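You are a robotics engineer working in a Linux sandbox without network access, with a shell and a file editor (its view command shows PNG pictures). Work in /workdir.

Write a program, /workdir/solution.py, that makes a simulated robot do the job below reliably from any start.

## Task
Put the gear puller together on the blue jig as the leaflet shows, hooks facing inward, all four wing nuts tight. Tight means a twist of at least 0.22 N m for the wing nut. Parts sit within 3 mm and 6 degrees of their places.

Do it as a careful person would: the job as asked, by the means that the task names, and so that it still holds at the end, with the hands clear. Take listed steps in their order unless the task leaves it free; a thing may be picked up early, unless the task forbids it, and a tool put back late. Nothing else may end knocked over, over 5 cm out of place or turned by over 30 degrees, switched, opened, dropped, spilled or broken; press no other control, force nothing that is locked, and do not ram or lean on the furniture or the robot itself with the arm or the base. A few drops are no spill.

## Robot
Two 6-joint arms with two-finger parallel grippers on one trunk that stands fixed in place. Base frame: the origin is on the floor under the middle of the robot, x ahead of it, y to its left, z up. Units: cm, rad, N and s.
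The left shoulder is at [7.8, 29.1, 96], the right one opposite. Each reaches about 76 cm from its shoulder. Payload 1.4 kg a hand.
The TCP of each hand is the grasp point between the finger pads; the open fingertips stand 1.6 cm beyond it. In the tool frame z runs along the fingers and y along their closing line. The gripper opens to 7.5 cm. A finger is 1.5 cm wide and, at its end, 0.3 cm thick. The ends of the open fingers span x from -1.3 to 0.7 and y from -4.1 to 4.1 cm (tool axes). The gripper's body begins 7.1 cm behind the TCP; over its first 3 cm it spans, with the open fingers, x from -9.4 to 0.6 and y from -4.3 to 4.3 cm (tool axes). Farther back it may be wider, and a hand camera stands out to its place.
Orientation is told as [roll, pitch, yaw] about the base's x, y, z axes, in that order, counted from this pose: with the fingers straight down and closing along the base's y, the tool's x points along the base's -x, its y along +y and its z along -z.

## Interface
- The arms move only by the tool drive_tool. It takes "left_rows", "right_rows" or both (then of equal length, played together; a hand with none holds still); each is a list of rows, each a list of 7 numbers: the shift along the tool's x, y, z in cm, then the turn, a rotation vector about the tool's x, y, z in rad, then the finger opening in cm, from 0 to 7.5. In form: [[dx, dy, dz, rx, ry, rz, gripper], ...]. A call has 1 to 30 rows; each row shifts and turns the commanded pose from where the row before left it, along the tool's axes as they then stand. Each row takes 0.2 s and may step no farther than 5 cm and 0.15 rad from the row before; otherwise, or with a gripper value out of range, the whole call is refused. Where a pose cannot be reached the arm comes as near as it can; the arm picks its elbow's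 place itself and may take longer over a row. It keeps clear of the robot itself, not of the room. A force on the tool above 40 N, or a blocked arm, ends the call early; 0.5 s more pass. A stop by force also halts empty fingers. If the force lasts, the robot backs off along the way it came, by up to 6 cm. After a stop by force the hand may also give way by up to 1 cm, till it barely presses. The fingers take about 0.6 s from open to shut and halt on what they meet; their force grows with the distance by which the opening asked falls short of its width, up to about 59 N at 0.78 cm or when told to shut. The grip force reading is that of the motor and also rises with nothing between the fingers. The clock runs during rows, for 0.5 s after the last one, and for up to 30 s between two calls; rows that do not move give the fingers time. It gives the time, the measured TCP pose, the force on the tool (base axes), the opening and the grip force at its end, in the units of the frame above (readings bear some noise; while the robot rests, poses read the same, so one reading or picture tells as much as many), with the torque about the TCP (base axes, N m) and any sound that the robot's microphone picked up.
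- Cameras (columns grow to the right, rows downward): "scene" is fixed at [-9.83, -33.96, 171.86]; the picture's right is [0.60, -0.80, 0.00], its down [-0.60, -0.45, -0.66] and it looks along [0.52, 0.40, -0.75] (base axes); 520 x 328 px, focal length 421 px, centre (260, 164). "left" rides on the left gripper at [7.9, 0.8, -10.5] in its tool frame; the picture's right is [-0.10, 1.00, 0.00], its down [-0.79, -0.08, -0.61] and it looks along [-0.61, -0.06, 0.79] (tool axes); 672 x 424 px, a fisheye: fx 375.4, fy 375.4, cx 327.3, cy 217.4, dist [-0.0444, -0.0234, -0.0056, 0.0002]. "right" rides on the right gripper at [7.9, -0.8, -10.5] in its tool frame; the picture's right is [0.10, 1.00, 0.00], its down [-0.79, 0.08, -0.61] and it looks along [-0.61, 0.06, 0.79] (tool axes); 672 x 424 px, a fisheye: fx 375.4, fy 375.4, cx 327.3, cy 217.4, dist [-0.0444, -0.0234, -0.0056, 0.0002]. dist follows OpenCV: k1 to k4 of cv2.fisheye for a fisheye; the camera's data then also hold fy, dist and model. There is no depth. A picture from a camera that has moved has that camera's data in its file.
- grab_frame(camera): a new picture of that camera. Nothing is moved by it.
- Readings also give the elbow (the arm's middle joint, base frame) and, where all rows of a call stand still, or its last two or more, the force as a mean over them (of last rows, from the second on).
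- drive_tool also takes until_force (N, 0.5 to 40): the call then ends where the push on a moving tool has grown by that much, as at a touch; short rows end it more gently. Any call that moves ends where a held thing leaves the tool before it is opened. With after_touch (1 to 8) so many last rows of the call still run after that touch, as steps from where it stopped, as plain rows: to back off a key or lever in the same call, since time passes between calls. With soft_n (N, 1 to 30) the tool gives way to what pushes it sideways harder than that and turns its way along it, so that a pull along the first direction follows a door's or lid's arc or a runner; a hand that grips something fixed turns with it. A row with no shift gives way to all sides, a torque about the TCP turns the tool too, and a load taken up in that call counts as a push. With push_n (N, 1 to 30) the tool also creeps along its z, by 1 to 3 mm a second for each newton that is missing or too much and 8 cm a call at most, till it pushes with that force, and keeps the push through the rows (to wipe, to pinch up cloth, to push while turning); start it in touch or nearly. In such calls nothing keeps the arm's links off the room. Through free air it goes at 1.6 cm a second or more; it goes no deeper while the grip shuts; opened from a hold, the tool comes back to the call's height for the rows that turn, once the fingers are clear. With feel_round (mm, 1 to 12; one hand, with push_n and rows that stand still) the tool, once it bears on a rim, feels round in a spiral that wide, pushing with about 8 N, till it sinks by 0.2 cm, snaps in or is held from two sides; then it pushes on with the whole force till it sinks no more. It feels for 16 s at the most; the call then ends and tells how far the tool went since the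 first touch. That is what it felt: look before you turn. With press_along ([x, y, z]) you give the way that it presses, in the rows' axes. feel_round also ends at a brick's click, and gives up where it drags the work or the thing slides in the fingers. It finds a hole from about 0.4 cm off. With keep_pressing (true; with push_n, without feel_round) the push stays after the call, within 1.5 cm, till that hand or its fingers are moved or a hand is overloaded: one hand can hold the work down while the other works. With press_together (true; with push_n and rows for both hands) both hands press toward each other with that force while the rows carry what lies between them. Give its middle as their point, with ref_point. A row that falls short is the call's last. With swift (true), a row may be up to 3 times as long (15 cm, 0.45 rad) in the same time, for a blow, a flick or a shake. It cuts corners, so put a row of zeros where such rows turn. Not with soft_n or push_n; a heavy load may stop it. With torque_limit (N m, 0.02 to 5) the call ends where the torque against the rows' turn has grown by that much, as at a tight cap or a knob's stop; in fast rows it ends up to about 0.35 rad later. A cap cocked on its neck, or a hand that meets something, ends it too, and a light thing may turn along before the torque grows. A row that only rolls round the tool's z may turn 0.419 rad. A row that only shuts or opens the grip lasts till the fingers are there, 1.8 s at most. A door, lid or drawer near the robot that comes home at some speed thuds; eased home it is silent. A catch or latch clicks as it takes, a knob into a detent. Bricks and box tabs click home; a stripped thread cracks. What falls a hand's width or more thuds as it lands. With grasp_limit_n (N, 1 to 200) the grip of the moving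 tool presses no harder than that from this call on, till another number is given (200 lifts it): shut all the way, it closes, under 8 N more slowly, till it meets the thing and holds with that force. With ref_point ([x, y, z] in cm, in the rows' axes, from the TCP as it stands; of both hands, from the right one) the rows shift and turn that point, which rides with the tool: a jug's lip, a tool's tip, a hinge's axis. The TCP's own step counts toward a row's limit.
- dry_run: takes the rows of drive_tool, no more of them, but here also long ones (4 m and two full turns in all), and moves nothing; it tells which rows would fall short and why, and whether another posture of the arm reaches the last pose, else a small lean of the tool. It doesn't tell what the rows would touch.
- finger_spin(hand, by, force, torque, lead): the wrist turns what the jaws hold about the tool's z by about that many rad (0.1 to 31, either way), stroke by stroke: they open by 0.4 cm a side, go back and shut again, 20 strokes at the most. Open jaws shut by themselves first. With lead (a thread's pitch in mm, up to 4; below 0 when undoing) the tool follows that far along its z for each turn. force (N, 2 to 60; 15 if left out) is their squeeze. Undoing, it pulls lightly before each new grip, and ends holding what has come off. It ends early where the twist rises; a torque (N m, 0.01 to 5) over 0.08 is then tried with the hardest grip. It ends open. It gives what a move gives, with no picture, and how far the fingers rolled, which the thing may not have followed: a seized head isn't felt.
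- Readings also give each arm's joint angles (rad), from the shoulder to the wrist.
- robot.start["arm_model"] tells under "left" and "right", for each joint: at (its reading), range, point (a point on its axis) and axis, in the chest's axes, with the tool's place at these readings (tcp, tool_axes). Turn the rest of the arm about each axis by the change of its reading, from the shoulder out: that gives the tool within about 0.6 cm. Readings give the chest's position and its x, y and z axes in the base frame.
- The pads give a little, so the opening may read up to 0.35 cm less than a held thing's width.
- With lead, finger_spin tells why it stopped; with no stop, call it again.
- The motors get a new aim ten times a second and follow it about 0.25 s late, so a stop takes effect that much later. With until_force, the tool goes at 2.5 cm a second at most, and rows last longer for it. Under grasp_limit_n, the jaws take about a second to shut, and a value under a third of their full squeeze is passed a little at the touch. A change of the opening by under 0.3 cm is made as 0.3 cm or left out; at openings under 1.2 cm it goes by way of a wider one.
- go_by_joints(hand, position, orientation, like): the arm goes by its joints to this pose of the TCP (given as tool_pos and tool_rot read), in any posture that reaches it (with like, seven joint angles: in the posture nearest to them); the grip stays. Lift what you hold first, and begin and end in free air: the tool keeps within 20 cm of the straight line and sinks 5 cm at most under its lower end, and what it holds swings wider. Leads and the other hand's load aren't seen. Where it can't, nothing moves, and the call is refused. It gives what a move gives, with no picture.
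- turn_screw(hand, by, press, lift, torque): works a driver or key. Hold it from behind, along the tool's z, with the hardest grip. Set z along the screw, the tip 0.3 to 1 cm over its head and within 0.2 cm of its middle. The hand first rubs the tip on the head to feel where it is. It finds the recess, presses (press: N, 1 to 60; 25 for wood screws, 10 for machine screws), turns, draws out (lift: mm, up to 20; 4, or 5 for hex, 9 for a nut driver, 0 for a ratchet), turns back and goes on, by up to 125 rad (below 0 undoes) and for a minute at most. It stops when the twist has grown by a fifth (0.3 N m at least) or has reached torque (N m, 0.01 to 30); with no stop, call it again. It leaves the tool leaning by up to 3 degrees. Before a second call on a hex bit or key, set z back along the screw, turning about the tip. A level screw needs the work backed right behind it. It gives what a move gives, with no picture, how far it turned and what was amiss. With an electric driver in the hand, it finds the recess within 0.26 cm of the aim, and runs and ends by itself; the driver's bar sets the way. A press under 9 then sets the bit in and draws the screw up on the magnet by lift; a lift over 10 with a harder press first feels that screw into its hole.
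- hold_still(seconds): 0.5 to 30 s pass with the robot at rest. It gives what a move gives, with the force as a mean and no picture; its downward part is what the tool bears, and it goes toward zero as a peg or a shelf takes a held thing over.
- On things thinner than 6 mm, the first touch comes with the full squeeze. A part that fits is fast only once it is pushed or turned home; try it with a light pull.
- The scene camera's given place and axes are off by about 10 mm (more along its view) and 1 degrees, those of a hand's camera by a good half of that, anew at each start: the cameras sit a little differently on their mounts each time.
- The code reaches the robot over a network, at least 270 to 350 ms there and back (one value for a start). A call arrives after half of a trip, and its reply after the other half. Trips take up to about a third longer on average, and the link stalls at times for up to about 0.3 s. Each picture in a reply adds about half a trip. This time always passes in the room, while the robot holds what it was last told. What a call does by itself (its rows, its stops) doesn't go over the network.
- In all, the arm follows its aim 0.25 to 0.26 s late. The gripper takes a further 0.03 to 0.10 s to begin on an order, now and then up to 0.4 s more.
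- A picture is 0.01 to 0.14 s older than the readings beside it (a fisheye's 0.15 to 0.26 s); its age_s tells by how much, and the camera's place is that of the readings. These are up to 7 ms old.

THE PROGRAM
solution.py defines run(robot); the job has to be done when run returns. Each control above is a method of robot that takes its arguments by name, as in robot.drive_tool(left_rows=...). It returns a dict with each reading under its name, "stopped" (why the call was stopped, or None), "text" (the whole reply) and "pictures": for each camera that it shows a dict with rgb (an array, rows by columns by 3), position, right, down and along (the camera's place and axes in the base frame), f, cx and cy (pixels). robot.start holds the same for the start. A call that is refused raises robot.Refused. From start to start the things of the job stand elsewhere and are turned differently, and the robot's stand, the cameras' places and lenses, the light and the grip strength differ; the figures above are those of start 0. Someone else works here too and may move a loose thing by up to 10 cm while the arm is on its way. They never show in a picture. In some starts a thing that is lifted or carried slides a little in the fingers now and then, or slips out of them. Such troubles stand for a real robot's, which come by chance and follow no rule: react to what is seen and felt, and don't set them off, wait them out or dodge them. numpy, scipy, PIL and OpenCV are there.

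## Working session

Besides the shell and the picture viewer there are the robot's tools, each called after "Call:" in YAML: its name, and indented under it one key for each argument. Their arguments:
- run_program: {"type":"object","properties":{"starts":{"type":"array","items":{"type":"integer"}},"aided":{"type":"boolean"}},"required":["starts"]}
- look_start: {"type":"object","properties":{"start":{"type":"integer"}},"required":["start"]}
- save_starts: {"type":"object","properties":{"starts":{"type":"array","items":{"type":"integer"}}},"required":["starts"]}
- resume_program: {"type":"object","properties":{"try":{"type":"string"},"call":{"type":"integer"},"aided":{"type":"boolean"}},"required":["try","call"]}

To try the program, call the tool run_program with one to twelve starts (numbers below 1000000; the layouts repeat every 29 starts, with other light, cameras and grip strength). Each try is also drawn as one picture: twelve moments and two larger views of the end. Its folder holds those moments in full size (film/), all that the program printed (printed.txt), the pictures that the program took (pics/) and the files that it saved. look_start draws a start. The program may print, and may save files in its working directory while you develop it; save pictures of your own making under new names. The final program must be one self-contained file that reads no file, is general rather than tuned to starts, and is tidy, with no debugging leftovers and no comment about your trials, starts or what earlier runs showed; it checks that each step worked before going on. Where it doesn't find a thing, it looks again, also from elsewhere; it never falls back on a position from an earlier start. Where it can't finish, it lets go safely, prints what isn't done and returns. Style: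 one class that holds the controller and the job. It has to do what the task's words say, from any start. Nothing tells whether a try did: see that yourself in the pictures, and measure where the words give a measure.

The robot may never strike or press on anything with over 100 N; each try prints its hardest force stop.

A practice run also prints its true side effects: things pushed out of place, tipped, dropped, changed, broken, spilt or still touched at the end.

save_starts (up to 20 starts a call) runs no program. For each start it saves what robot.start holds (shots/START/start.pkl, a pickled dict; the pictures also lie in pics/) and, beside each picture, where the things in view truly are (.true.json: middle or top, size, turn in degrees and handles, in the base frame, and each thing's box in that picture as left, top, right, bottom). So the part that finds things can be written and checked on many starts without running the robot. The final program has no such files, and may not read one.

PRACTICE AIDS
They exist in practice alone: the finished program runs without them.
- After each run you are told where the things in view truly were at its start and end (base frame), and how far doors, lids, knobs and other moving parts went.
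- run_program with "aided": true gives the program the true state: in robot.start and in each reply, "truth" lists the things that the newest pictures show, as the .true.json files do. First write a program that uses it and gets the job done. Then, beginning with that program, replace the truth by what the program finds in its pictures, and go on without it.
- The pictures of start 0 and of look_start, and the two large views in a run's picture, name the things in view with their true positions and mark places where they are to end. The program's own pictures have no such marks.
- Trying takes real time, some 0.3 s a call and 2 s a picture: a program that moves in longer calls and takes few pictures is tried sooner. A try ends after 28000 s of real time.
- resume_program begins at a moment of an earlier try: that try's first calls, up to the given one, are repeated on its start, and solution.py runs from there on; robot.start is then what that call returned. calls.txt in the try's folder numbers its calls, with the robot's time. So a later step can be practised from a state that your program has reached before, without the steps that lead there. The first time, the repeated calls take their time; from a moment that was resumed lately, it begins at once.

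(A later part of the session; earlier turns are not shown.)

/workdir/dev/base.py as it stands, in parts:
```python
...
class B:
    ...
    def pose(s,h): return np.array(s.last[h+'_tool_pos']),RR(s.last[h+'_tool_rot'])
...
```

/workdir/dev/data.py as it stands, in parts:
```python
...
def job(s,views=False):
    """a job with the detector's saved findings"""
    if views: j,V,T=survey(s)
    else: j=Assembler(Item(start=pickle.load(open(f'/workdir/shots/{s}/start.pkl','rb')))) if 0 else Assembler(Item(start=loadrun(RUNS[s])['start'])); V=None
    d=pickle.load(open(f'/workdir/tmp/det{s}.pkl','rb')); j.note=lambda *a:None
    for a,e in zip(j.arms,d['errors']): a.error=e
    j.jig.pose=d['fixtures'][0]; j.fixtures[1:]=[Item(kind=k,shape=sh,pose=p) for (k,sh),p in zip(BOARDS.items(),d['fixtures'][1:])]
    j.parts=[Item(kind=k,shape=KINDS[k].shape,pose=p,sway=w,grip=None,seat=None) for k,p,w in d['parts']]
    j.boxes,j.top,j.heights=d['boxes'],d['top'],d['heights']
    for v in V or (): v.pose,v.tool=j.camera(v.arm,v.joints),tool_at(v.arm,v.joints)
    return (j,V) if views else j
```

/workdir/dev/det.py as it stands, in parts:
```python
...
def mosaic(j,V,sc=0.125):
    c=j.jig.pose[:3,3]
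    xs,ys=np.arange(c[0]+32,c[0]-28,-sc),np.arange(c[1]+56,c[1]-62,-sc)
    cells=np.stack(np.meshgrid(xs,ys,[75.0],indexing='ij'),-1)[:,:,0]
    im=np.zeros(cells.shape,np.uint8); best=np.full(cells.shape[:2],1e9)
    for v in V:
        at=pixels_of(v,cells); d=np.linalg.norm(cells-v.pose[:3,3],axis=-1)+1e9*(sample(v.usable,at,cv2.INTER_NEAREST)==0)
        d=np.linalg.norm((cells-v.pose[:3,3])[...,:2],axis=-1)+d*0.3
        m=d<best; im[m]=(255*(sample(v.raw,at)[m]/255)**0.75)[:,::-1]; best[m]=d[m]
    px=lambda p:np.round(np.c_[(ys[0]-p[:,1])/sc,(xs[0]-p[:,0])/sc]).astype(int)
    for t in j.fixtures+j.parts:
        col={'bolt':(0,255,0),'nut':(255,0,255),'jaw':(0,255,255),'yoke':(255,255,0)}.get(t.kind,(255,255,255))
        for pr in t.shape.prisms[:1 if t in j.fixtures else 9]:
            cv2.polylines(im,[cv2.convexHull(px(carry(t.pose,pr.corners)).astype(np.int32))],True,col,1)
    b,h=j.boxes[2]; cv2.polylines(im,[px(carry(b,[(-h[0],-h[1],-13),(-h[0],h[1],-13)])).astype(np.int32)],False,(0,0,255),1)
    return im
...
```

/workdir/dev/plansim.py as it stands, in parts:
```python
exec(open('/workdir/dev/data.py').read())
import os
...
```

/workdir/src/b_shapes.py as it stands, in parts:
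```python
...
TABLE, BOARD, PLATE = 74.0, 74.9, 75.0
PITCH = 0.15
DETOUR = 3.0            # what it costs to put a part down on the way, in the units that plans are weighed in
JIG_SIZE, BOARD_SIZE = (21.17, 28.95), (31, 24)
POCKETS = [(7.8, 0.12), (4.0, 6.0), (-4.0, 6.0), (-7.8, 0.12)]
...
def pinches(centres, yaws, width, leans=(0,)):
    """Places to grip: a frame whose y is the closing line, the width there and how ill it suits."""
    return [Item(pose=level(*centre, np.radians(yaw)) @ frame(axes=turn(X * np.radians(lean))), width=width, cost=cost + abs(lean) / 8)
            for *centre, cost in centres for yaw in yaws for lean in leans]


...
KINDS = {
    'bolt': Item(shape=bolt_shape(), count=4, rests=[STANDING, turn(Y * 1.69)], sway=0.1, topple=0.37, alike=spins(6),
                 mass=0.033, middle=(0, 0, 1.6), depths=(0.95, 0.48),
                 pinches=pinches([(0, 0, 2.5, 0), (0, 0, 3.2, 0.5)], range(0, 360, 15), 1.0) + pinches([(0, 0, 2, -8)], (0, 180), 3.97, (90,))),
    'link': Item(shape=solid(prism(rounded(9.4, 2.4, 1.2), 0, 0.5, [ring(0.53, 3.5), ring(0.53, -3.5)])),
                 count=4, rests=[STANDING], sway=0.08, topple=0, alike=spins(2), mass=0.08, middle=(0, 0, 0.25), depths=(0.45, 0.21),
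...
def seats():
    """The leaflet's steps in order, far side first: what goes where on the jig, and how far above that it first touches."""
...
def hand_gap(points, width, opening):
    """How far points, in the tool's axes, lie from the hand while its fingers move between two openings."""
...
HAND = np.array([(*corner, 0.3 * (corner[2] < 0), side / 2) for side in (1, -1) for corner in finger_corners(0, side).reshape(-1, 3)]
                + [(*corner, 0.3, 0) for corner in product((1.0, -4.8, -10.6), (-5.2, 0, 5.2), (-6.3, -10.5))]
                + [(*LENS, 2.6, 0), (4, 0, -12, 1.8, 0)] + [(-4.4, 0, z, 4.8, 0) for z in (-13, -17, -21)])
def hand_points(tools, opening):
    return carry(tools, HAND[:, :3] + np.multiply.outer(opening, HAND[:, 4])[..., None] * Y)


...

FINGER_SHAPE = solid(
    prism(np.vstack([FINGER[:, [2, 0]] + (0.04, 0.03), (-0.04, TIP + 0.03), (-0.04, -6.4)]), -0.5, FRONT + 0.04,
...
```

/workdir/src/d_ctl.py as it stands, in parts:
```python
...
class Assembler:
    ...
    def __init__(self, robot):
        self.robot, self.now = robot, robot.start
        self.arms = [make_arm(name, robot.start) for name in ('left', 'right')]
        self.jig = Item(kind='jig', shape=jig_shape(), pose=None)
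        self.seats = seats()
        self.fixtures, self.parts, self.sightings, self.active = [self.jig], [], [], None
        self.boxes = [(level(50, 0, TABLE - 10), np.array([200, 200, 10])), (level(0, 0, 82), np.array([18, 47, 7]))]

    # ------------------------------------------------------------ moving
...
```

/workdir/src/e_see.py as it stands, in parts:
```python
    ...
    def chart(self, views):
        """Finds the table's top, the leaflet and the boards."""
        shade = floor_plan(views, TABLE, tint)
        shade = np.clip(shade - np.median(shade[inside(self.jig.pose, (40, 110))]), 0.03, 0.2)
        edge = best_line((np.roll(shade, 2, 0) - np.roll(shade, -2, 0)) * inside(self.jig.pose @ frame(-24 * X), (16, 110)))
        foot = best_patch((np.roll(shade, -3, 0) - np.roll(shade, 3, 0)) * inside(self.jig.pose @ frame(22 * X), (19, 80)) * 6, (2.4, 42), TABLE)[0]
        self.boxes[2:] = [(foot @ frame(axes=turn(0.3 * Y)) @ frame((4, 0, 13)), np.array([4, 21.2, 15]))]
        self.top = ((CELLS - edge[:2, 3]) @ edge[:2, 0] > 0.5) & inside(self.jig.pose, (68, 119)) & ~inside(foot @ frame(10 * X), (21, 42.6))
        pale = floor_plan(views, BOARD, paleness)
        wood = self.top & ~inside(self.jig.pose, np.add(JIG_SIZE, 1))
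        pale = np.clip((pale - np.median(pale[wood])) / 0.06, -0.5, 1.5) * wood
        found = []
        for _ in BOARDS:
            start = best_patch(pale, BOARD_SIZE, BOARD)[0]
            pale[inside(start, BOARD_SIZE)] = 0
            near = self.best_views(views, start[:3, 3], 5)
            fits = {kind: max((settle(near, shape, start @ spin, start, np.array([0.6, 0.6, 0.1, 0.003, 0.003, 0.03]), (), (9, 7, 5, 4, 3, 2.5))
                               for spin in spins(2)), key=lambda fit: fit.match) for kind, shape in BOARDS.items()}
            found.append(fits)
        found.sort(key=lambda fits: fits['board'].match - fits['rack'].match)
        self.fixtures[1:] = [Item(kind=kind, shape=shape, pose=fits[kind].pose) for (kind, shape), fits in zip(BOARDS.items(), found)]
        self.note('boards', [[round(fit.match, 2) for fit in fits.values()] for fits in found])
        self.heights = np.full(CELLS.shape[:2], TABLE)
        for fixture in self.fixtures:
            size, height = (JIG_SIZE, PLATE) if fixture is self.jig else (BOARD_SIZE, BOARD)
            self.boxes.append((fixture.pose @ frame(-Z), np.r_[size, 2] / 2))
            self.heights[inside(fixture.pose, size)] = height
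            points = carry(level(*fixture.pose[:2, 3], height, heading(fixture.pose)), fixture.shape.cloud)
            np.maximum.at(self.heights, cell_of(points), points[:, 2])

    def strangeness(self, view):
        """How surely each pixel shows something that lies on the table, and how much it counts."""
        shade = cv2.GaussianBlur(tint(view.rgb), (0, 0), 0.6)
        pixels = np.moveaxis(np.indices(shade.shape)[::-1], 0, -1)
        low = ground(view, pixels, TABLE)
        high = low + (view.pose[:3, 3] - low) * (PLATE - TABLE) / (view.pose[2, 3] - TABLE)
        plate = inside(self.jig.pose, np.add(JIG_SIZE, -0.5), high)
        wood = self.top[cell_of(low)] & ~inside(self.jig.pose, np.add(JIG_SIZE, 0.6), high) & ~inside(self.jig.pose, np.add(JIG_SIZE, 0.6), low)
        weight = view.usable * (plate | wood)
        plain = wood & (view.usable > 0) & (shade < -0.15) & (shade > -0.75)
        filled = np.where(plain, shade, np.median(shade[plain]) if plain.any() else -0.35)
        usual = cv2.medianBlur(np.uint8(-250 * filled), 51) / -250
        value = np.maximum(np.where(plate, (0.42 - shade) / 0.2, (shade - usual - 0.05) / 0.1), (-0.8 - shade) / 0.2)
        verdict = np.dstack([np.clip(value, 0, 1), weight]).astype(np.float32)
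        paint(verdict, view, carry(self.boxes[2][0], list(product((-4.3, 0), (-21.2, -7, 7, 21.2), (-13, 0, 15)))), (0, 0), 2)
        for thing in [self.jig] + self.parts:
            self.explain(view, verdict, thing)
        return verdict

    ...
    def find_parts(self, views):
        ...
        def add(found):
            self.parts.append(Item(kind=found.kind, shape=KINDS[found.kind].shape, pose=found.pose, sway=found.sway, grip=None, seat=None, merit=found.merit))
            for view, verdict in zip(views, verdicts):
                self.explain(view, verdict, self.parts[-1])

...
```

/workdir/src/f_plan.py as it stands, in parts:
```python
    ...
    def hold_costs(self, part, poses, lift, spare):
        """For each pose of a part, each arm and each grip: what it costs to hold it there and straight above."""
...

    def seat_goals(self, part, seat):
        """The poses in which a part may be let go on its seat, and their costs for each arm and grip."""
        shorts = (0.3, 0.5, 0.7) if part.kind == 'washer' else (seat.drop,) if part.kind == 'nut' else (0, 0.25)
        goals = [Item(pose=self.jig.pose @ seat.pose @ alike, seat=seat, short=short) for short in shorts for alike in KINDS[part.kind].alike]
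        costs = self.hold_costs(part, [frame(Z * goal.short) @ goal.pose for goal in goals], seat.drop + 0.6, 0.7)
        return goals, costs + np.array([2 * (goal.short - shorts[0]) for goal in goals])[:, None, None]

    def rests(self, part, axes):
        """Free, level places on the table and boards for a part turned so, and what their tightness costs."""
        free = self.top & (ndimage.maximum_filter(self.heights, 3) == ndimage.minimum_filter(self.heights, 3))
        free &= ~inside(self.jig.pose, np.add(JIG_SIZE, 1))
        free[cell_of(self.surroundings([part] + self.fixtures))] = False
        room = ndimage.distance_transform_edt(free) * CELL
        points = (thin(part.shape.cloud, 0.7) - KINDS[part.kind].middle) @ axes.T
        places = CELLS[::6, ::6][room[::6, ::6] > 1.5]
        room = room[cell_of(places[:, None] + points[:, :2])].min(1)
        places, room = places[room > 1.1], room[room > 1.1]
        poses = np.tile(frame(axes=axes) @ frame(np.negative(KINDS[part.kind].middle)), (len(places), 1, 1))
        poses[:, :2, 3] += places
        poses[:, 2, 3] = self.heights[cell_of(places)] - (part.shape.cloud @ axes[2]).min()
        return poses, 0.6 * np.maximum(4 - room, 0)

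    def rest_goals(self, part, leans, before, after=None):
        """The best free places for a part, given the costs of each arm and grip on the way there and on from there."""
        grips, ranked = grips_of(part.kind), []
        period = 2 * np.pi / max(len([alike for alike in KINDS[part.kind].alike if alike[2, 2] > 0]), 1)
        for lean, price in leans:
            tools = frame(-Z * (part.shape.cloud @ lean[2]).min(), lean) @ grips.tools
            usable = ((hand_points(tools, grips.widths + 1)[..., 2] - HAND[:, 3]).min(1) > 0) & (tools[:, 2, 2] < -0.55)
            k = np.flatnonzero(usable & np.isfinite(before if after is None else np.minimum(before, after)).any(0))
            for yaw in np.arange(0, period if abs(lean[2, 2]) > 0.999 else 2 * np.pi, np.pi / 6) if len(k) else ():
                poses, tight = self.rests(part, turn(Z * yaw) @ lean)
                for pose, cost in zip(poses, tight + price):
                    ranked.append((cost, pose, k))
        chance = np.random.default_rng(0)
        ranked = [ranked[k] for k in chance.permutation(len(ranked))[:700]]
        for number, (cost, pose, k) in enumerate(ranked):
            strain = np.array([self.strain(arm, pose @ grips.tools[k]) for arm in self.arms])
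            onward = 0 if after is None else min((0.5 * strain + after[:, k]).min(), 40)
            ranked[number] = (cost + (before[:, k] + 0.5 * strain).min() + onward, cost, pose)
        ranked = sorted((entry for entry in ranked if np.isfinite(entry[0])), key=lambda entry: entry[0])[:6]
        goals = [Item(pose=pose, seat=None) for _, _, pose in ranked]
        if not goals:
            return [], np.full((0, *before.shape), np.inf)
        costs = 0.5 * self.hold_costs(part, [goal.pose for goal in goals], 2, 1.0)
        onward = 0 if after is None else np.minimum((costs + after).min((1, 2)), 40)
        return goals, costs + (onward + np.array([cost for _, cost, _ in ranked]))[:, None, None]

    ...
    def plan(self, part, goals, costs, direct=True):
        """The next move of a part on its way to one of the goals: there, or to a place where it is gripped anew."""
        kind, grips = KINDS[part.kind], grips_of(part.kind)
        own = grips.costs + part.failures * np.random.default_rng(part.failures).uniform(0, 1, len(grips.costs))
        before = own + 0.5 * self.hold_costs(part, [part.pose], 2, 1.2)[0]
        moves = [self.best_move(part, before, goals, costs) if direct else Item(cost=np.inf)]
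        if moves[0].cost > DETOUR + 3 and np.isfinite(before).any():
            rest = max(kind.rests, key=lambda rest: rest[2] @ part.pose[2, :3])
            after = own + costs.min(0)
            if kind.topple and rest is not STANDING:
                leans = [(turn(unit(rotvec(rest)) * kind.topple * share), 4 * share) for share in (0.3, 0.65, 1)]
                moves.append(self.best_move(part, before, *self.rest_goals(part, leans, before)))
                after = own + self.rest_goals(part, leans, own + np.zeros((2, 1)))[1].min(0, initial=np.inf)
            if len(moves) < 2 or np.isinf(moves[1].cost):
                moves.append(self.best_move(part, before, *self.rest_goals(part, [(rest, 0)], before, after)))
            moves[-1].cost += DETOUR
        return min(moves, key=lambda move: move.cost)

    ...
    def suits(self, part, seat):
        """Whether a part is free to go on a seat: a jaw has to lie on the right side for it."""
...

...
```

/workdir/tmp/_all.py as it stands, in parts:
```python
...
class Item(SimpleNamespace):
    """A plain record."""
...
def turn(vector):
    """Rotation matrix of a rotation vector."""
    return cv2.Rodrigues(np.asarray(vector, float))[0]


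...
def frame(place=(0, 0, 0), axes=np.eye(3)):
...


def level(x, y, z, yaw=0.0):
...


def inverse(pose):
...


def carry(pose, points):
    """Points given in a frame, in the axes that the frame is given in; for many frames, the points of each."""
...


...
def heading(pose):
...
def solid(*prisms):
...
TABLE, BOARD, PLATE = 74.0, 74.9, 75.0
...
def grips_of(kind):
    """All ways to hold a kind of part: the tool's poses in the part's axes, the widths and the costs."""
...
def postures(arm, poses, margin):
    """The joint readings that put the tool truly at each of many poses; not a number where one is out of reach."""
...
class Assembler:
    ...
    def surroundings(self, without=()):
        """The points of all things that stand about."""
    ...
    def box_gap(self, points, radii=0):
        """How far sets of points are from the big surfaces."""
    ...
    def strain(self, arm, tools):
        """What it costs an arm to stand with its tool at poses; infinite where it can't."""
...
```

View /workdir/start0/pics/000_scene.png

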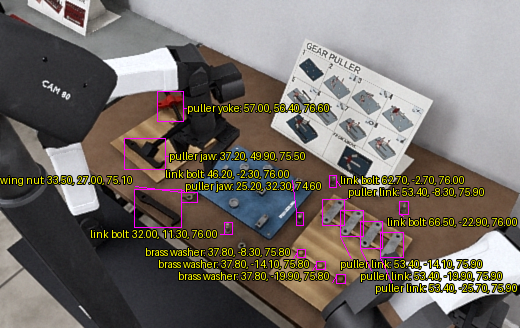

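View /workdir/tmp/det13.png

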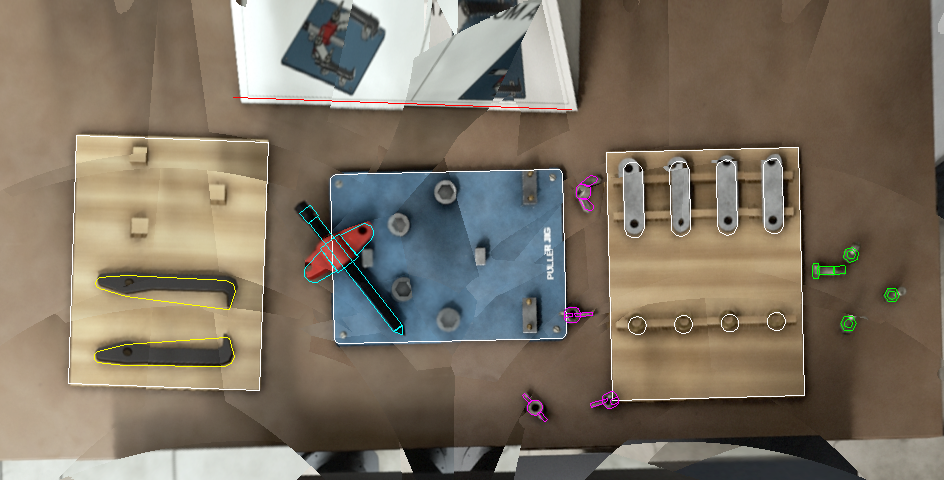

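View /workdir/tmp/det25.png

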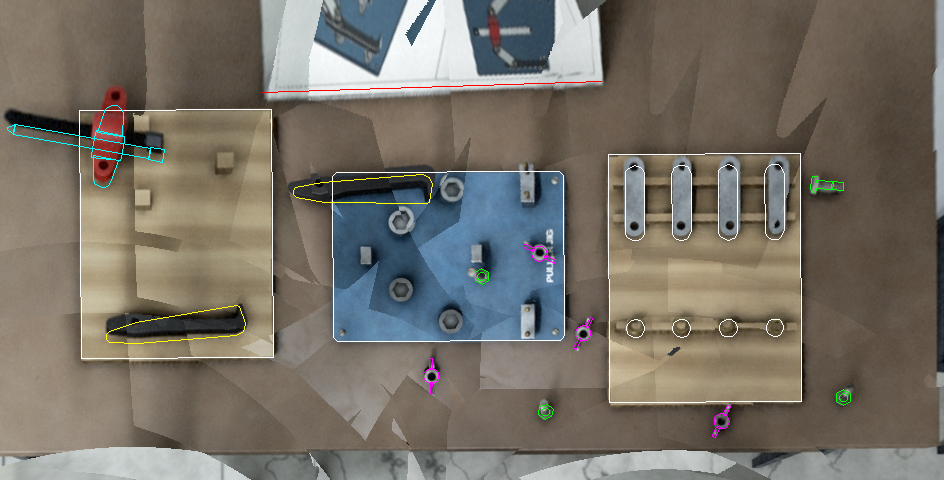

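```bash
cd /workdir; python3 - <<'E'
import re
p='src/d_ctl.py'; s=open(p).read()
s=s.replace("""        self.boxes = [(level(50, 0, TABLE - 10), np.array([200, 200, 10])), (level(0, 0, 82), np.array([18, 47, 7]))]
""","""        self.stand = [(level(0, 0, TABLE - 10), np.array([200, 200, 10])), (level(0, 0, 70), np.array([15.5, 47, 8]))]
        self.stand += [(level(*arm.foot[:2], 86), np.array([5, 6, 12])) for arm in self.arms]
        self.boxes, self.leaflet, self.top, self.heights = self.stand, None, None, None
""")
open(p,'w').write(s)
p='src/e_see.py'; s=open(p).read()
s=s.replace("""        self.boxes[2:] = [(foot @ frame(axes=turn(0.3 * Y)) @ frame((4, 0, 13)), np.array([4, 21.2, 15]))]
""","""        self.leaflet = foot @ frame(axes=turn(0.3 * Y)) @ frame((4, 0, 13))
        self.boxes = self.stand + [(self.leaflet, np.array([4, 21.2, 15]))]
""").replace("carry(self.boxes[2][0], list(","carry(self.leaflet, list(")
s=s.replace("grip=None, seat=None, merit=found.merit))","grip=None, seat=None,\n                                   merit=found.merit, failures=0))")
open(p,'w').write(s)
p='dev/data.py'; s=open(p).read()
s=s.replace("j.boxes,j.top,j.heights=d['boxes'],d['top'],d['heights']","j.boxes,j.top,j.heights=j.stand+d['boxes'][-4:],d['top'],d['heights']; j.leaflet=d['boxes'][-4][0]").replace("seat=None)","seat=None,failures=0)")
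open(p,'w').write(s)
p='dev/det.py'; s=open(p).read()
s=s.replace("b,h=j.boxes[2]","b,h=j.boxes[-4]")
open(p,'w').write(s)
E
python3 dev/plansim.py 13 21 23 25; cat > tmp/t.py <<'E'
exec(open('/workdir/dev/data.py').read())
j=job(25)
p=[p for p in j.parts if p.kind=='bolt' and p.pose[2,2]<.5][0]
print(p.pose)
g=grips_of('bolt'); k=np.flatnonzero(g.widths>3); print(len(k))
T=p.pose@g.tools[k]
for t in T: print(t[:3,3].round(1), t[:3,2].round(2), t[:3,0].round(2), postures(j.arms[1],t,0.0).round(2))
E
python3 tmp/t.py
```

```text
{'bolt': 2244, 'link': 252, 'washer': 1512, 'nut': 604, 'jaw': 1086, 'yoke': 2764} 1.561173439025879
13 [41.  1.] 23s y~R15(6) n~R40 b~R53^(10) l~R10(5) l~R10(6) n~R5T^(46) n~R5T^(46) n~R5T^(46) n~R5T^(46) n~R5T^(46) n~R5T^(46) n~R5T^(46)
21 [41. 31.] 8s 
23 [42. 20.] 11s n~L-20 n~R-0
25 [52. -9.] 13s j~L45(31) l~R25(8) n~R5 FAIL[bolt-8] <[ 61.5 -54.9  74.9] up-0.12 yaw85 reach[0 0] ok[0 0] seat[ 3882 11773]> y~L29/-16(10) jR20(15) l~R20(8)
[[  0.01    0.996  -0.086  61.474]
 [  0.118  -0.086  -0.989 -54.911]
 [ -0.993   0.     -0.119  74.906]
 [  0.      0.      0.      1.   ]]
84
[ 62.6 -57.1  75.2] [ 0.71  0.02 -0.7 ] [ 0.7  -0.14  0.7 ] [nan nan nan nan nan nan]
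[ 62.7 -57.1  75.6] [ 0.71  0.02 -0.7 ] [ 0.7  -0.14  0.7 ] [nan nan nan nan nan nan]
[ 62.6 -57.1  75.2] [ 0.65  0.04 -0.76] [ 0.76 -0.14  0.64] [nan nan nan nan nan nan]
[ 61.5 -57.   75.7] [ 0.65  0.04 -0.76] [ 0.76 -0.14  0.64] [nan nan nan nan nan nan]
[ 61.9 -57.   75.3] [ 0.58  0.05 -0.81] [ 0.81 -0.14  0.57] [nan nan nan nan nan nan]
[ 61.2 -57.   75.7] [ 0.58  0.05 -0.81] [ 0.81 -0.14  0.57] [nan nan nan nan nan nan]
[ 61.6 -57.   75.3] [ 0.51  0.06 -0.86] [ 0.86 -0.13  0.5 ] [nan nan nan nan nan nan]
[ 61.1 -57.   75.8] [ 0.51  0.06 -0.86] [ 0.86 -0.13  0.5 ] [nan nan nan nan nan nan]
[ 61.5 -57.   75.3] [ 0.43  0.07 -0.9 ] [ 0.9  -0.13  0.42] [nan nan nan nan nan nan]
[ 61.1 -57.   75.8] [ 0.43  0.07 -0.9 ] [ 0.9  -0.13  0.42] [nan nan nan nan nan nan]
[ 61.5 -57.   75.3] [ 0.35  0.08 -0.93] [ 0.93 -0.12  0.34] [nan nan nan nan nan nan]
[ 61.1 -57.   75.8] [ 0.35  0.08 -0.93] [ 0.93 -0.12  0.34] [nan nan nan nan nan nan]
[ 61.5 -57.   75.3] [ 0.27  0.09 -0.96] [ 0.96 -0.11  0.26] [nan nan nan nan nan nan]
[ 61.2 -57.   75.8] [ 0.27  0.09 -0.96] [ 0.96 -0.11  0.26] [nan nan nan nan nan nan]
[ 61.5 -57.   75.3] [ 0.18  0.1  -0.98] [ 0.98 -0.11  0.17] [nan nan nan nan nan nan]
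[ 61.2 -57.   75.8] [ 0.18  0.1  -0.98] [ 0.98 -0.11  0.17] [nan nan nan nan nan nan]
[ 61.5 -57.   75.3] [ 0.1   0.11 -0.99] [ 0.99 -0.1   0.09] [nan nan nan nan nan nan]
[ 61.3 -57.   75.8] [ 0.1   0.11 -0.99] [ 0.99 -0.1   0.09] [nan nan nan nan nan nan]
[ 61.6 -57.   75.3] [ 0.01  0.12 -0.99] [ 1.   -0.09  0.  ] [nan nan nan nan nan nan]
[ 61.4 -57.   75.7] [ 0.01  0.12 -0.99] [ 1.   -0.09  0.  ] [nan nan nan nan nan nan]
[ 61.6 -57.   75.3] [-0.08  0.13 -0.99] [ 0.99 -0.08 -0.09] [nan nan nan nan nan nan]
[ 61.5 -57.   75.8] [-0.08  0.13 -0.99] [ 0.99 -0.08 -0.09] [nan nan nan nan nan nan]
[ 61.6 -57.   75.3] [-0.16  0.13 -0.98] [ 0.98 -0.06 -0.17] [nan nan nan nan nan nan]
[ 61.5 -57.   75.8] [-0.16  0.13 -0.98] [ 0.98 -0.06 -0.17] [nan nan nan nan nan nan]
[ 61.7 -57.   75.4] [-0.25  0.14 -0.96] [ 0.96 -0.05 -0.26] [nan nan nan nan nan nan]
[ 61.6 -57.1  75.8] [-0.25  0.14 -0.96] [ 0.96 -0.05 -0.26] [nan nan nan nan nan nan]
[ 61.7 -57.   75.4] [-0.33  0.14 -0.93] [ 0.94 -0.04 -0.34] [nan nan nan nan nan nan]
[ 61.7 -57.1  75.8] [-0.33  0.14 -0.93] [ 0.94 -0.04 -0.34] [nan nan nan nan nan nan]
[ 61.7 -57.   75.4] [-0.41  0.14 -0.9 ] [ 0.91 -0.03 -0.42] [nan nan nan nan nan nan]
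[ 61.8 -57.1  75.8] [-0.41  0.14 -0.9 ] [ 0.91 -0.03 -0.42] [nan nan nan nan nan nan]
[ 61.8 -57.   75.3] [-0.49  0.15 -0.86] [ 0.87 -0.02 -0.5 ] [nan nan nan nan nan nan]
[ 61.8 -57.1  75.8] [-0.49  0.15 -0.86] [ 0.87 -0.02 -0.5 ] [nan nan nan nan nan nan]
[ 61.8 -57.   75.3] [-0.56  0.15 -0.81] [ 0.82 -0.   -0.57] [nan nan nan nan nan nan]
[ 61.9 -57.1  75.8] [-0.56  0.15 -0.81] [ 0.82 -0.   -0.57] [nan nan nan nan nan nan]
[ 61.9 -57.   75.3] [-0.63  0.15 -0.76] [ 0.77  0.01 -0.64] [nan nan nan nan nan nan]
[ 61.9 -57.1  75.7] [-0.63  0.15 -0.76] [ 0.77  0.01 -0.64] [nan nan nan nan nan nan]
[ 61.9 -57.   75.2] [-0.7   0.14 -0.7 ] [ 0.71  0.02 -0.7 ] [nan nan nan nan nan nan]
[ 62.  -57.1  75.7] [-0.7   0.14 -0.7 ] [ 0.71  0.02 -0.7 ] [nan nan nan nan nan nan]
[ 61.9 -57.   75.2] [-0.76  0.14 -0.64] [ 0.65  0.04 -0.76] [nan nan nan nan nan nan]
[ 62.  -57.1  75.6] [-0.76  0.14 -0.64] [ 0.65  0.04 -0.76] [nan nan nan nan nan nan]
[ 61.9 -57.   75.1] [-0.81  0.14 -0.57] [ 0.58  0.05 -0.81] [nan nan nan nan nan nan]
[ 62.1 -57.1  75.5] [-0.81  0.14 -0.57] [ 0.58  0.05 -0.81] [nan nan nan nan nan nan]
[ 62.6 -57.1  75.2] [ 0.71  0.02 -0.7 ] [ 0.7  -0.14  0.7 ] [nan nan nan nan nan nan]
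[ 62.7 -57.1  75.6] [ 0.71  0.02 -0.7 ] [ 0.7  -0.14  0.7 ] [nan nan nan nan nan nan]
[ 62.6 -57.1  75.2] [ 0.65  0.04 -0.76] [ 0.76 -0.14  0.64] [nan nan nan nan nan nan]
[ 61.5 -57.   75.7] [ 0.65  0.04 -0.76] [ 0.76 -0.14  0.64] [nan nan nan nan nan nan]
[ 61.9 -57.   75.3] [ 0.58  0.05 -0.81] [ 0.81 -0.14  0.57] [nan nan nan nan nan nan]
[ 61.2 -57.   75.7] [ 0.58  0.05 -0.81] [ 0.81 -0.14  0.57] [nan nan nan nan nan nan]
[ 61.6 -57.   75.3] [ 0.51  0.06 -0.86] [ 0.86 -0.13  0.5 ] [nan nan nan nan nan nan]
[ 61.1 -57.   75.8] [ 0.51  0.06 -0.86] [ 0.86 -0.13  0.5 ] [nan nan nan nan nan nan]
[ 61.5 -57.   75.3] [ 0.43  0.07 -0.9 ] [ 0.9  -0.13  0.42] [nan nan nan nan nan nan]
[ 61.1 -57.   75.8] [ 0.43  0.07 -0.9 ] [ 0.9  -0.13  0.42] [nan nan nan nan nan nan]
[ 61.5 -57.   75.3] [ 0.35  0.08 -0.93] [ 0.93 -0.12  0.34] [nan nan nan nan nan nan]
[ 61.1 -57.   75.8] [ 0.35  0.08 -0.93] [ 0.93 -0.12  0.34] [nan nan nan nan nan nan]
[ 61.5 -57.   75.3] [ 0.27  0.09 -0.96] [ 0.96 -0.11  0.26] [nan nan nan nan nan nan]
[ 61.2 -57.   75.8] [ 0.27  0.09 -0.96] [ 0.96 -0.11  0.26] [nan nan nan nan nan nan]
[ 61.5 -57.   75.3] [ 0.18  0.1  -0.98] [ 0.98 -0.11  0.17] [nan nan nan nan nan nan]
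[ 61.2 -57.   75.8] [ 0.18  0.1  -0.98] [ 0.98 -0.11  0.17] [nan nan nan nan nan nan]
[ 61.5 -57.   75.3] [ 0.1   0.11 -0.99] [ 0.99 -0.1   0.09] [nan nan nan nan nan nan]
[ 61.3 -57.   75.8] [ 0.1   0.11 -0.99] [ 0.99 -0.1   0.09] [nan nan nan nan nan nan]
[ 61.6 -57.   75.3] [ 0.01  0.12 -0.99] [ 1.   -0.09  0.  ] [nan nan nan nan nan nan]
[ 61.4 -57.   75.7] [ 0.01  0.12 -0.99] [ 1.   -0.09  0.  ] [nan nan nan nan nan nan]
[ 61.6 -57.   75.3] [-0.08  0.13 -0.99] [ 0.99 -0.08 -0.09] [nan nan nan nan nan nan]
[ 61.5 -57.   75.8] [-0.08  0.13 -0.99] [ 0.99 -0.08 -0.09] [nan nan nan nan nan nan]
[ 61.6 -57.   75.3] [-0.16  0.13 -0.98] [ 0.98 -0.06 -0.17] [nan nan nan nan nan nan]
[ 61.5 -57.   75.8] [-0.16  0.13 -0.98] [ 0.98 -0.06 -0.17] [nan nan nan nan nan nan]
[ 61.7 -57.   75.4] [-0.25  0.14 -0.96] [ 0.96 -0.05 -0.26] [nan nan nan nan nan nan]
[ 61.6 -57.1  75.8] [-0.25  0.14 -0.96] [ 0.96 -0.05 -0.26] [nan nan nan nan nan nan]
[ 61.7 -57.   75.4] [-0.33  0.14 -0.93] [ 0.94 -0.04 -0.34] [nan nan nan nan nan nan]
[ 61.7 -57.1  75.8] [-0.33  0.14 -0.93] [ 0.94 -0.04 -0.34] [nan nan nan nan nan nan]
[ 61.7 -57.   75.4] [-0.41  0.14 -0.9 ] [ 0.91 -0.03 -0.42] [nan nan nan nan nan nan]
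[ 61.8 -57.1  75.8] [-0.41  0.14 -0.9 ] [ 0.91 -0.03 -0.42] [nan nan nan nan nan nan]
[ 61.8 -57.   75.3] [-0.49  0.15 -0.86] [ 0.87 -0.02 -0.5 ] [nan nan nan nan nan nan]
[ 61.8 -57.1  75.8] [-0.49  0.15 -0.86] [ 0.87 -0.02 -0.5 ] [nan nan nan nan nan nan]
[ 61.8 -57.   75.3] [-0.56  0.15 -0.81] [ 0.82 -0.   -0.57] [nan nan nan nan nan nan]
[ 61.9 -57.1  75.8] [-0.56  0.15 -0.81] [ 0.82 -0.   -0.57] [nan nan nan nan nan nan]
[ 61.9 -57.   75.3] [-0.63  0.15 -0.76] [ 0.77  0.01 -0.64] [nan nan nan nan nan nan]
[ 61.9 -57.1  75.7] [-0.63  0.15 -0.76] [ 0.77  0.01 -0.64] [nan nan nan nan nan nan]
[ 61.9 -57.   75.2] [-0.7   0.14 -0.7 ] [ 0.71  0.02 -0.7 ] [nan nan nan nan nan nan]
[ 62.  -57.1  75.7] [-0.7   0.14 -0.7 ] [ 0.71  0.02 -0.7 ] [nan nan nan nan nan nan]
[ 61.9 -57.   75.2] [-0.76  0.14 -0.64] [ 0.65  0.04 -0.76] [nan nan nan nan nan nan]
[ 62.  -57.1  75.6] [-0.76  0.14 -0.64] [ 0.65  0.04 -0.76] [nan nan nan nan nan nan]
[ 61.9 -57.   75.1] [-0.81  0.14 -0.57] [ 0.58  0.05 -0.81] [nan nan nan nan nan nan]
[ 62.1 -57.1  75.5] [-0.81  0.14 -0.57] [ 0.58  0.05 -0.81] [nan nan nan nan nan nan]
```

```bash
cd /workdir; python3 - <<'E'
p='src/b_shapes.py'; s=open(p).read()
s=s.replace("pinches([(0, 0, 2, -8)], (0, 180), 3.97, (90,))","pinches([(0, 0, 2, -8)], (0,), 3.97, (90, -90))")
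open(p,'w').write(s)

p='src/f_plan.py'; s=open(p).read()
old=s[s.index("    def seat_goals"):s.index("    def rests")]
new='''    def turning(self, nut, seat, rise):
        """A nut's poses on its bolt, clockwise in steps; for each, each arm and each grip, the cost and how many steps are free."""
        poses = [self.jig.pose @ seat.pose @ level(0, 0, rise, -NOTCH * k) for k in range(round(2 * np.pi / NOTCH))]
        costs = self.hold_costs(nut, poses, 1.5, 1.0)
        ahead = np.array([np.roll(costs, -k, 0) for k in range(13)])
        free = np.cumprod(np.isfinite(ahead), 0)
        return poses, np.where(free[0], np.where(free, ahead, 0).sum(0) / np.maximum(free.sum(0), 1), np.inf), free.sum(0) - 1

    def seat_goals(self, part, seat):
        """The poses in which a part may be let go on its seat, and their costs for each arm and grip."""
        if part.kind == 'nut':
            poses, costs, free = self.turning(part, seat, seat.drop)
            goals = [Item(pose=frame(-Z * seat.drop) @ pose, seat=seat, short=seat.drop) for pose in poses]
            return goals, np.where(free < 3, np.inf, costs + 0.6 * np.maximum(10 - free, 0))
        shorts = (0.3, 0.5, 0.7) if part.kind == 'washer' else (0, 0.25)
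        goals = [Item(pose=self.jig.pose @ seat.pose @ alike, seat=seat, short=short) for short in shorts for alike in KINDS[part.kind].alike]
        costs = self.hold_costs(part, [frame(Z * goal.short) @ goal.pose for goal in goals], seat.drop + 0.6, 0.7)
        return goals, costs + np.array([2 * (goal.short - shorts[0]) for goal in goals])[:, None, None]

'''
s=s.replace(old,new)
s=s.replace('''            tools = frame(-Z * (part.shape.cloud @ lean[2]).min(), lean) @ grips.tools
            usable = ((hand_points(tools, grips.widths + 1)[..., 2] - HAND[:, 3]).min(1) > 0) & (tools[:, 2, 2] < -0.55)
            k = np.flatnonzero(usable & np''','''            k = np.flatnonzero(over_ground(part.kind, lean) & np''')
s=s.replace("after = own + self.rest_goals(part, leans, own + np.zeros((2, 1)))[1].min(0, initial=np.inf)",
"lying = np.where(over_ground(part.kind, rest), own, np.full((2, 1), np.inf))\n                after = lying + self.rest_goals(part, leans, lying)[1].min(0, initial=np.inf)")
open(p,'w').write(s)

p='src/b_shapes.py'; s=open(p).read()
s=s.replace('''FINGER_SHAPE = solid(''','''def over_ground(kind, axes):
    """Which grips keep the hand above the level ground that a part, turned so, rests on."""
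    grips = grips_of(kind)
    tools = frame(-Z * (KINDS[kind].shape.cloud @ axes[2]).min(), axes) @ grips.tools
    return ((hand_points(tools, grips.widths + 1)[..., 2] - HAND[:, 3]).min(1) > 0) & (tools[:, 2, 2] < -0.55)


FINGER_SHAPE = solid(''')
s=s.replace("PITCH = 0.15\n","PITCH = 0.15\nNOTCH = np.pi / 12      # the step in which a nut's turns are planned\n")
open(p,'w').write(s)
E
cat > tmp/t.py <<'E'
exec(open('/workdir/dev/data.py').read())
for s in (8,9,10,25,27,3,18,21):
    j=job(s); nut=[p for p in j.parts if p.kind=='nut'][0]
    for seat in j.seats[:15]:
        p=next(p for p in j.parts if j.suits(p,seat)); p.seat=seat; seat.part=p; p.pose=j.jig.pose@seat.pose
    out=f'{s} {j.jig.pose[:2,3].round(0)}'
    for seat in j.seats[15:]:
        t=time.time(); poses,costs,free=j.turning(nut,seat,0.05); g=grips_of('nut')
        ok=g.costs<6
        f=free[:,:,ok].max(2); a=f.mean(0).argmax()
        out+=f"\n  r{np.linalg.norm((poses[0][:3,3]-j.arms[a].foot)[:2]):.0f} {'LR'[a]} {np.maximum(f[:12,a],f[12:,a])} {time.time()-t:.1f}s"
    print(out)
E
python3 tmp/t.py; python3 dev/plansim.py 13 25 3 19 27
```

```text
8 [56. 15.]
  r60 L [6 5 4 3 6 5 4 3 7 6 6 7] 0.3s
  r55 L [7 6 9 8 7 6 8 9 9 8 8 8] 0.4s
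  r47 L [12 12 12 12 12 12 12 12 12 12 12 12] 0.8s
  r45 L [12 12 12 12 12 12 12 12 12 12 12 12] 0.9s
9 [51. -5.]
  r58 R [8 7 6 5 4 8 8 7 7 6 6 5] 0.3s
  r57 L [8 7 6 5 8 7 6 5 7 8 8 9] 0.4s
  r50 L [12 12 12 12 11 12 12 12 12 12 12 12] 1.1s
  r44 R [12 12 12 12 12 12 12 12 12 12 12 12] 1.3s
10 [ 52. -11.]
  r57 R [7 8 7 6 5 8 7 8 8 7 7 6] 0.3s
  r56 R [9 8 7 6 7 8 9 9 8 8 7 6] 0.4s
  r49 R [12 12 12 12 12 12 12 12 11 12 12 12] 0.9s
  r43 R [12 12 12 12 12 12 12 12 12 12 12 12] 1.0s
25 [52. -9.]
  r58 R [4 8 7 6 5 6 7 7 8 7 6 5] 0.2s
  r57 R [8 7 6 5 7 8 8 9 8 7 6 5] 0.3s
  r50 R [12 12 12 12 12 12 12 12 11 12 12 12] 0.8s
  r44 R [12 12 12 12 12 12 12 12 12 12 12 12] 0.9s
27 [48. 16.]
  r51 L [12 12 12 11 12 12 12 12 12 12 12 11] 0.6s
  r46 L [12 12 12 12 12 12 12 12 12 12 12 12] 0.8s
  r38 L [12 12 12 12 12 12 12 12 12 12 12 12] 1.0s
  r37 L [12 12 12 12 12 12 12 12 12 12 12 12] 1.1s
3 [48.  8.]
  r54 L [ 9  8  7  9  8  7  6  9  9 10 10  9] 0.4s
  r48 L [12 12 12 12 12 12 12 12 12 12 12 12] 0.8s
  r41 L [12 12 12 12 12 12 12 12 12 12 12 12] 1.0s
  r41 L [12 12 12 12 12 12 12 12 12 12 12 12] 1.3s
18 [46. 26.]
  r48 L [12 12 12 12 12 12 12 12 12 12 12 12] 0.8s
  r44 L [12 12 12 12 12 12 12 12 12 12 12 12] 0.9s
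  r36 L [12 12 12 12 12 12 12 12 12 12 12 12] 1.0s
  r32 L [12 12 12 12 12 12 12 12 12 12 12 12] 0.8s
21 [41. 31.]
  r43 L [12 12 12 12 12 12 12 12 12 12 12 12] 0.9s
  r39 L [12 12 12 12 12 12 12 12 12 12 12 12] 0.9s
  r31 L [12 12 12 12 12 12 12 12 12 12 12 12] 1.1s
  r27 L [12 12 12 12 12 12 12 12 12 12 12 12] 0.8s
{'bolt': 2244, 'link': 252, 'washer': 1512, 'nut': 604, 'jaw': 1086, 'yoke': 2764} 1.5234942436218262
13 [41.  1.] 21s y~R15(6) n~R40 b~R53^(10) l~R10(5) l~R10(6) n~R5T^(16) n~R-33T^(13)
25 [52. -9.] 13s j~L45(31) l~R25(8) n~R5(7) FAIL[bolt-8] <[ 61.5 -54.9  74.9] up-0.12 yaw85 reach[ 0 10] ok[0 0] seat[ 3882 11773]> y~L29/-16(10) jR20(15) l~R20(8)
3 [48.  8.] 13s l~R15(5) l~R15(6) n~R-33T^(14)
19 [41. 30.] 12s n~R-33T^(13)
27 [48. 16.] 14s l~R20(6) n~R5 n~R-33T^(13)
```

```bash
cd /workdir; sed -i 's/pinches(\[(0, 0, 2, -8)\], (0,), 3.97, (90, -90))/pinches([(0, 0, 2, -8)], (90, 270), 4.1, (83, -83))/' src/b_shapes.py; python3 dev/plansim.py 25; cat > tmp/t.py <<'E'
exec(open('/workdir/dev/data.py').read())
j=job(25)
p=[p for p in j.parts if p.kind=='bolt' and p.pose[2,2]<.5][0]
g=grips_of('bolt'); T=p.pose@g.tools; st=j.strain(j.arms[1],T); k=np.flatnonzero(np.isfinite(st))
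for i in k:
    t=T[i]; P=hand_points(t,g.widths[i]+1.2)
    print(t[:3,3].round(1), t[:3,2].round(2), st[i].round(1), j.box_gap(P,HAND[:,3]).round(2), (P[:,2]-HAND[:,3]).argmin(), hand_gap(carry(inverse(t),j.surroundings([p])),g.widths[i],g.widths[i]+1.2).min().round(2))
print(j.fixtures[1].pose[:3,3],heading(j.fixtures[1].pose))
E
python3 tmp/t.py
```

```text
{'bolt': 2244, 'link': 252, 'washer': 1512, 'nut': 604, 'jaw': 1086, 'yoke': 2764} 1.569915533065796
25 [52. -9.] 17s j~L45(31) b~R35T^(15) b~R-38^(9) l~R20(8) y~L29/-16(10) jR20(15) l~R20(8)
[ 60.8 -56.8  75.3] [ 0.57 -0.05 -0.82] 1.1 -0.29 17 -0.01
[ 60.7 -56.8  75.8] [ 0.57 -0.05 -0.82] 1.1 0.18 17 0.13
[ 60.7 -56.8  75.3] [ 0.64 -0.06 -0.77] 1.4 -0.29 17 -0.02
[ 60.7 -56.8  75.7] [ 0.64 -0.06 -0.77] 1.4 0.18 17 0.11
[ 60.7 -56.8  75.2] [ 0.7  -0.06 -0.71] 1.9 -0.29 17 -0.04
[ 60.6 -56.8  75.7] [ 0.7  -0.06 -0.71] 1.9 0.18 17 0.09
[ 60.7 -56.8  75.2] [ 0.76 -0.07 -0.64] 2.4 -0.74 58 -0.06
[ 60.6 -56.8  75.6] [ 0.76 -0.07 -0.64] 2.4 -0.27 58 0.04
[ 60.7 -56.8  75.1] [ 0.82 -0.07 -0.57] 3.0 -1.97 58 -0.15
[ 60.5 -56.8  75.6] [ 0.82 -0.07 -0.57] 3.0 -1.5 58 -0.15
[ 49.717 -41.556  74.838] 0.0032997998698693475
```

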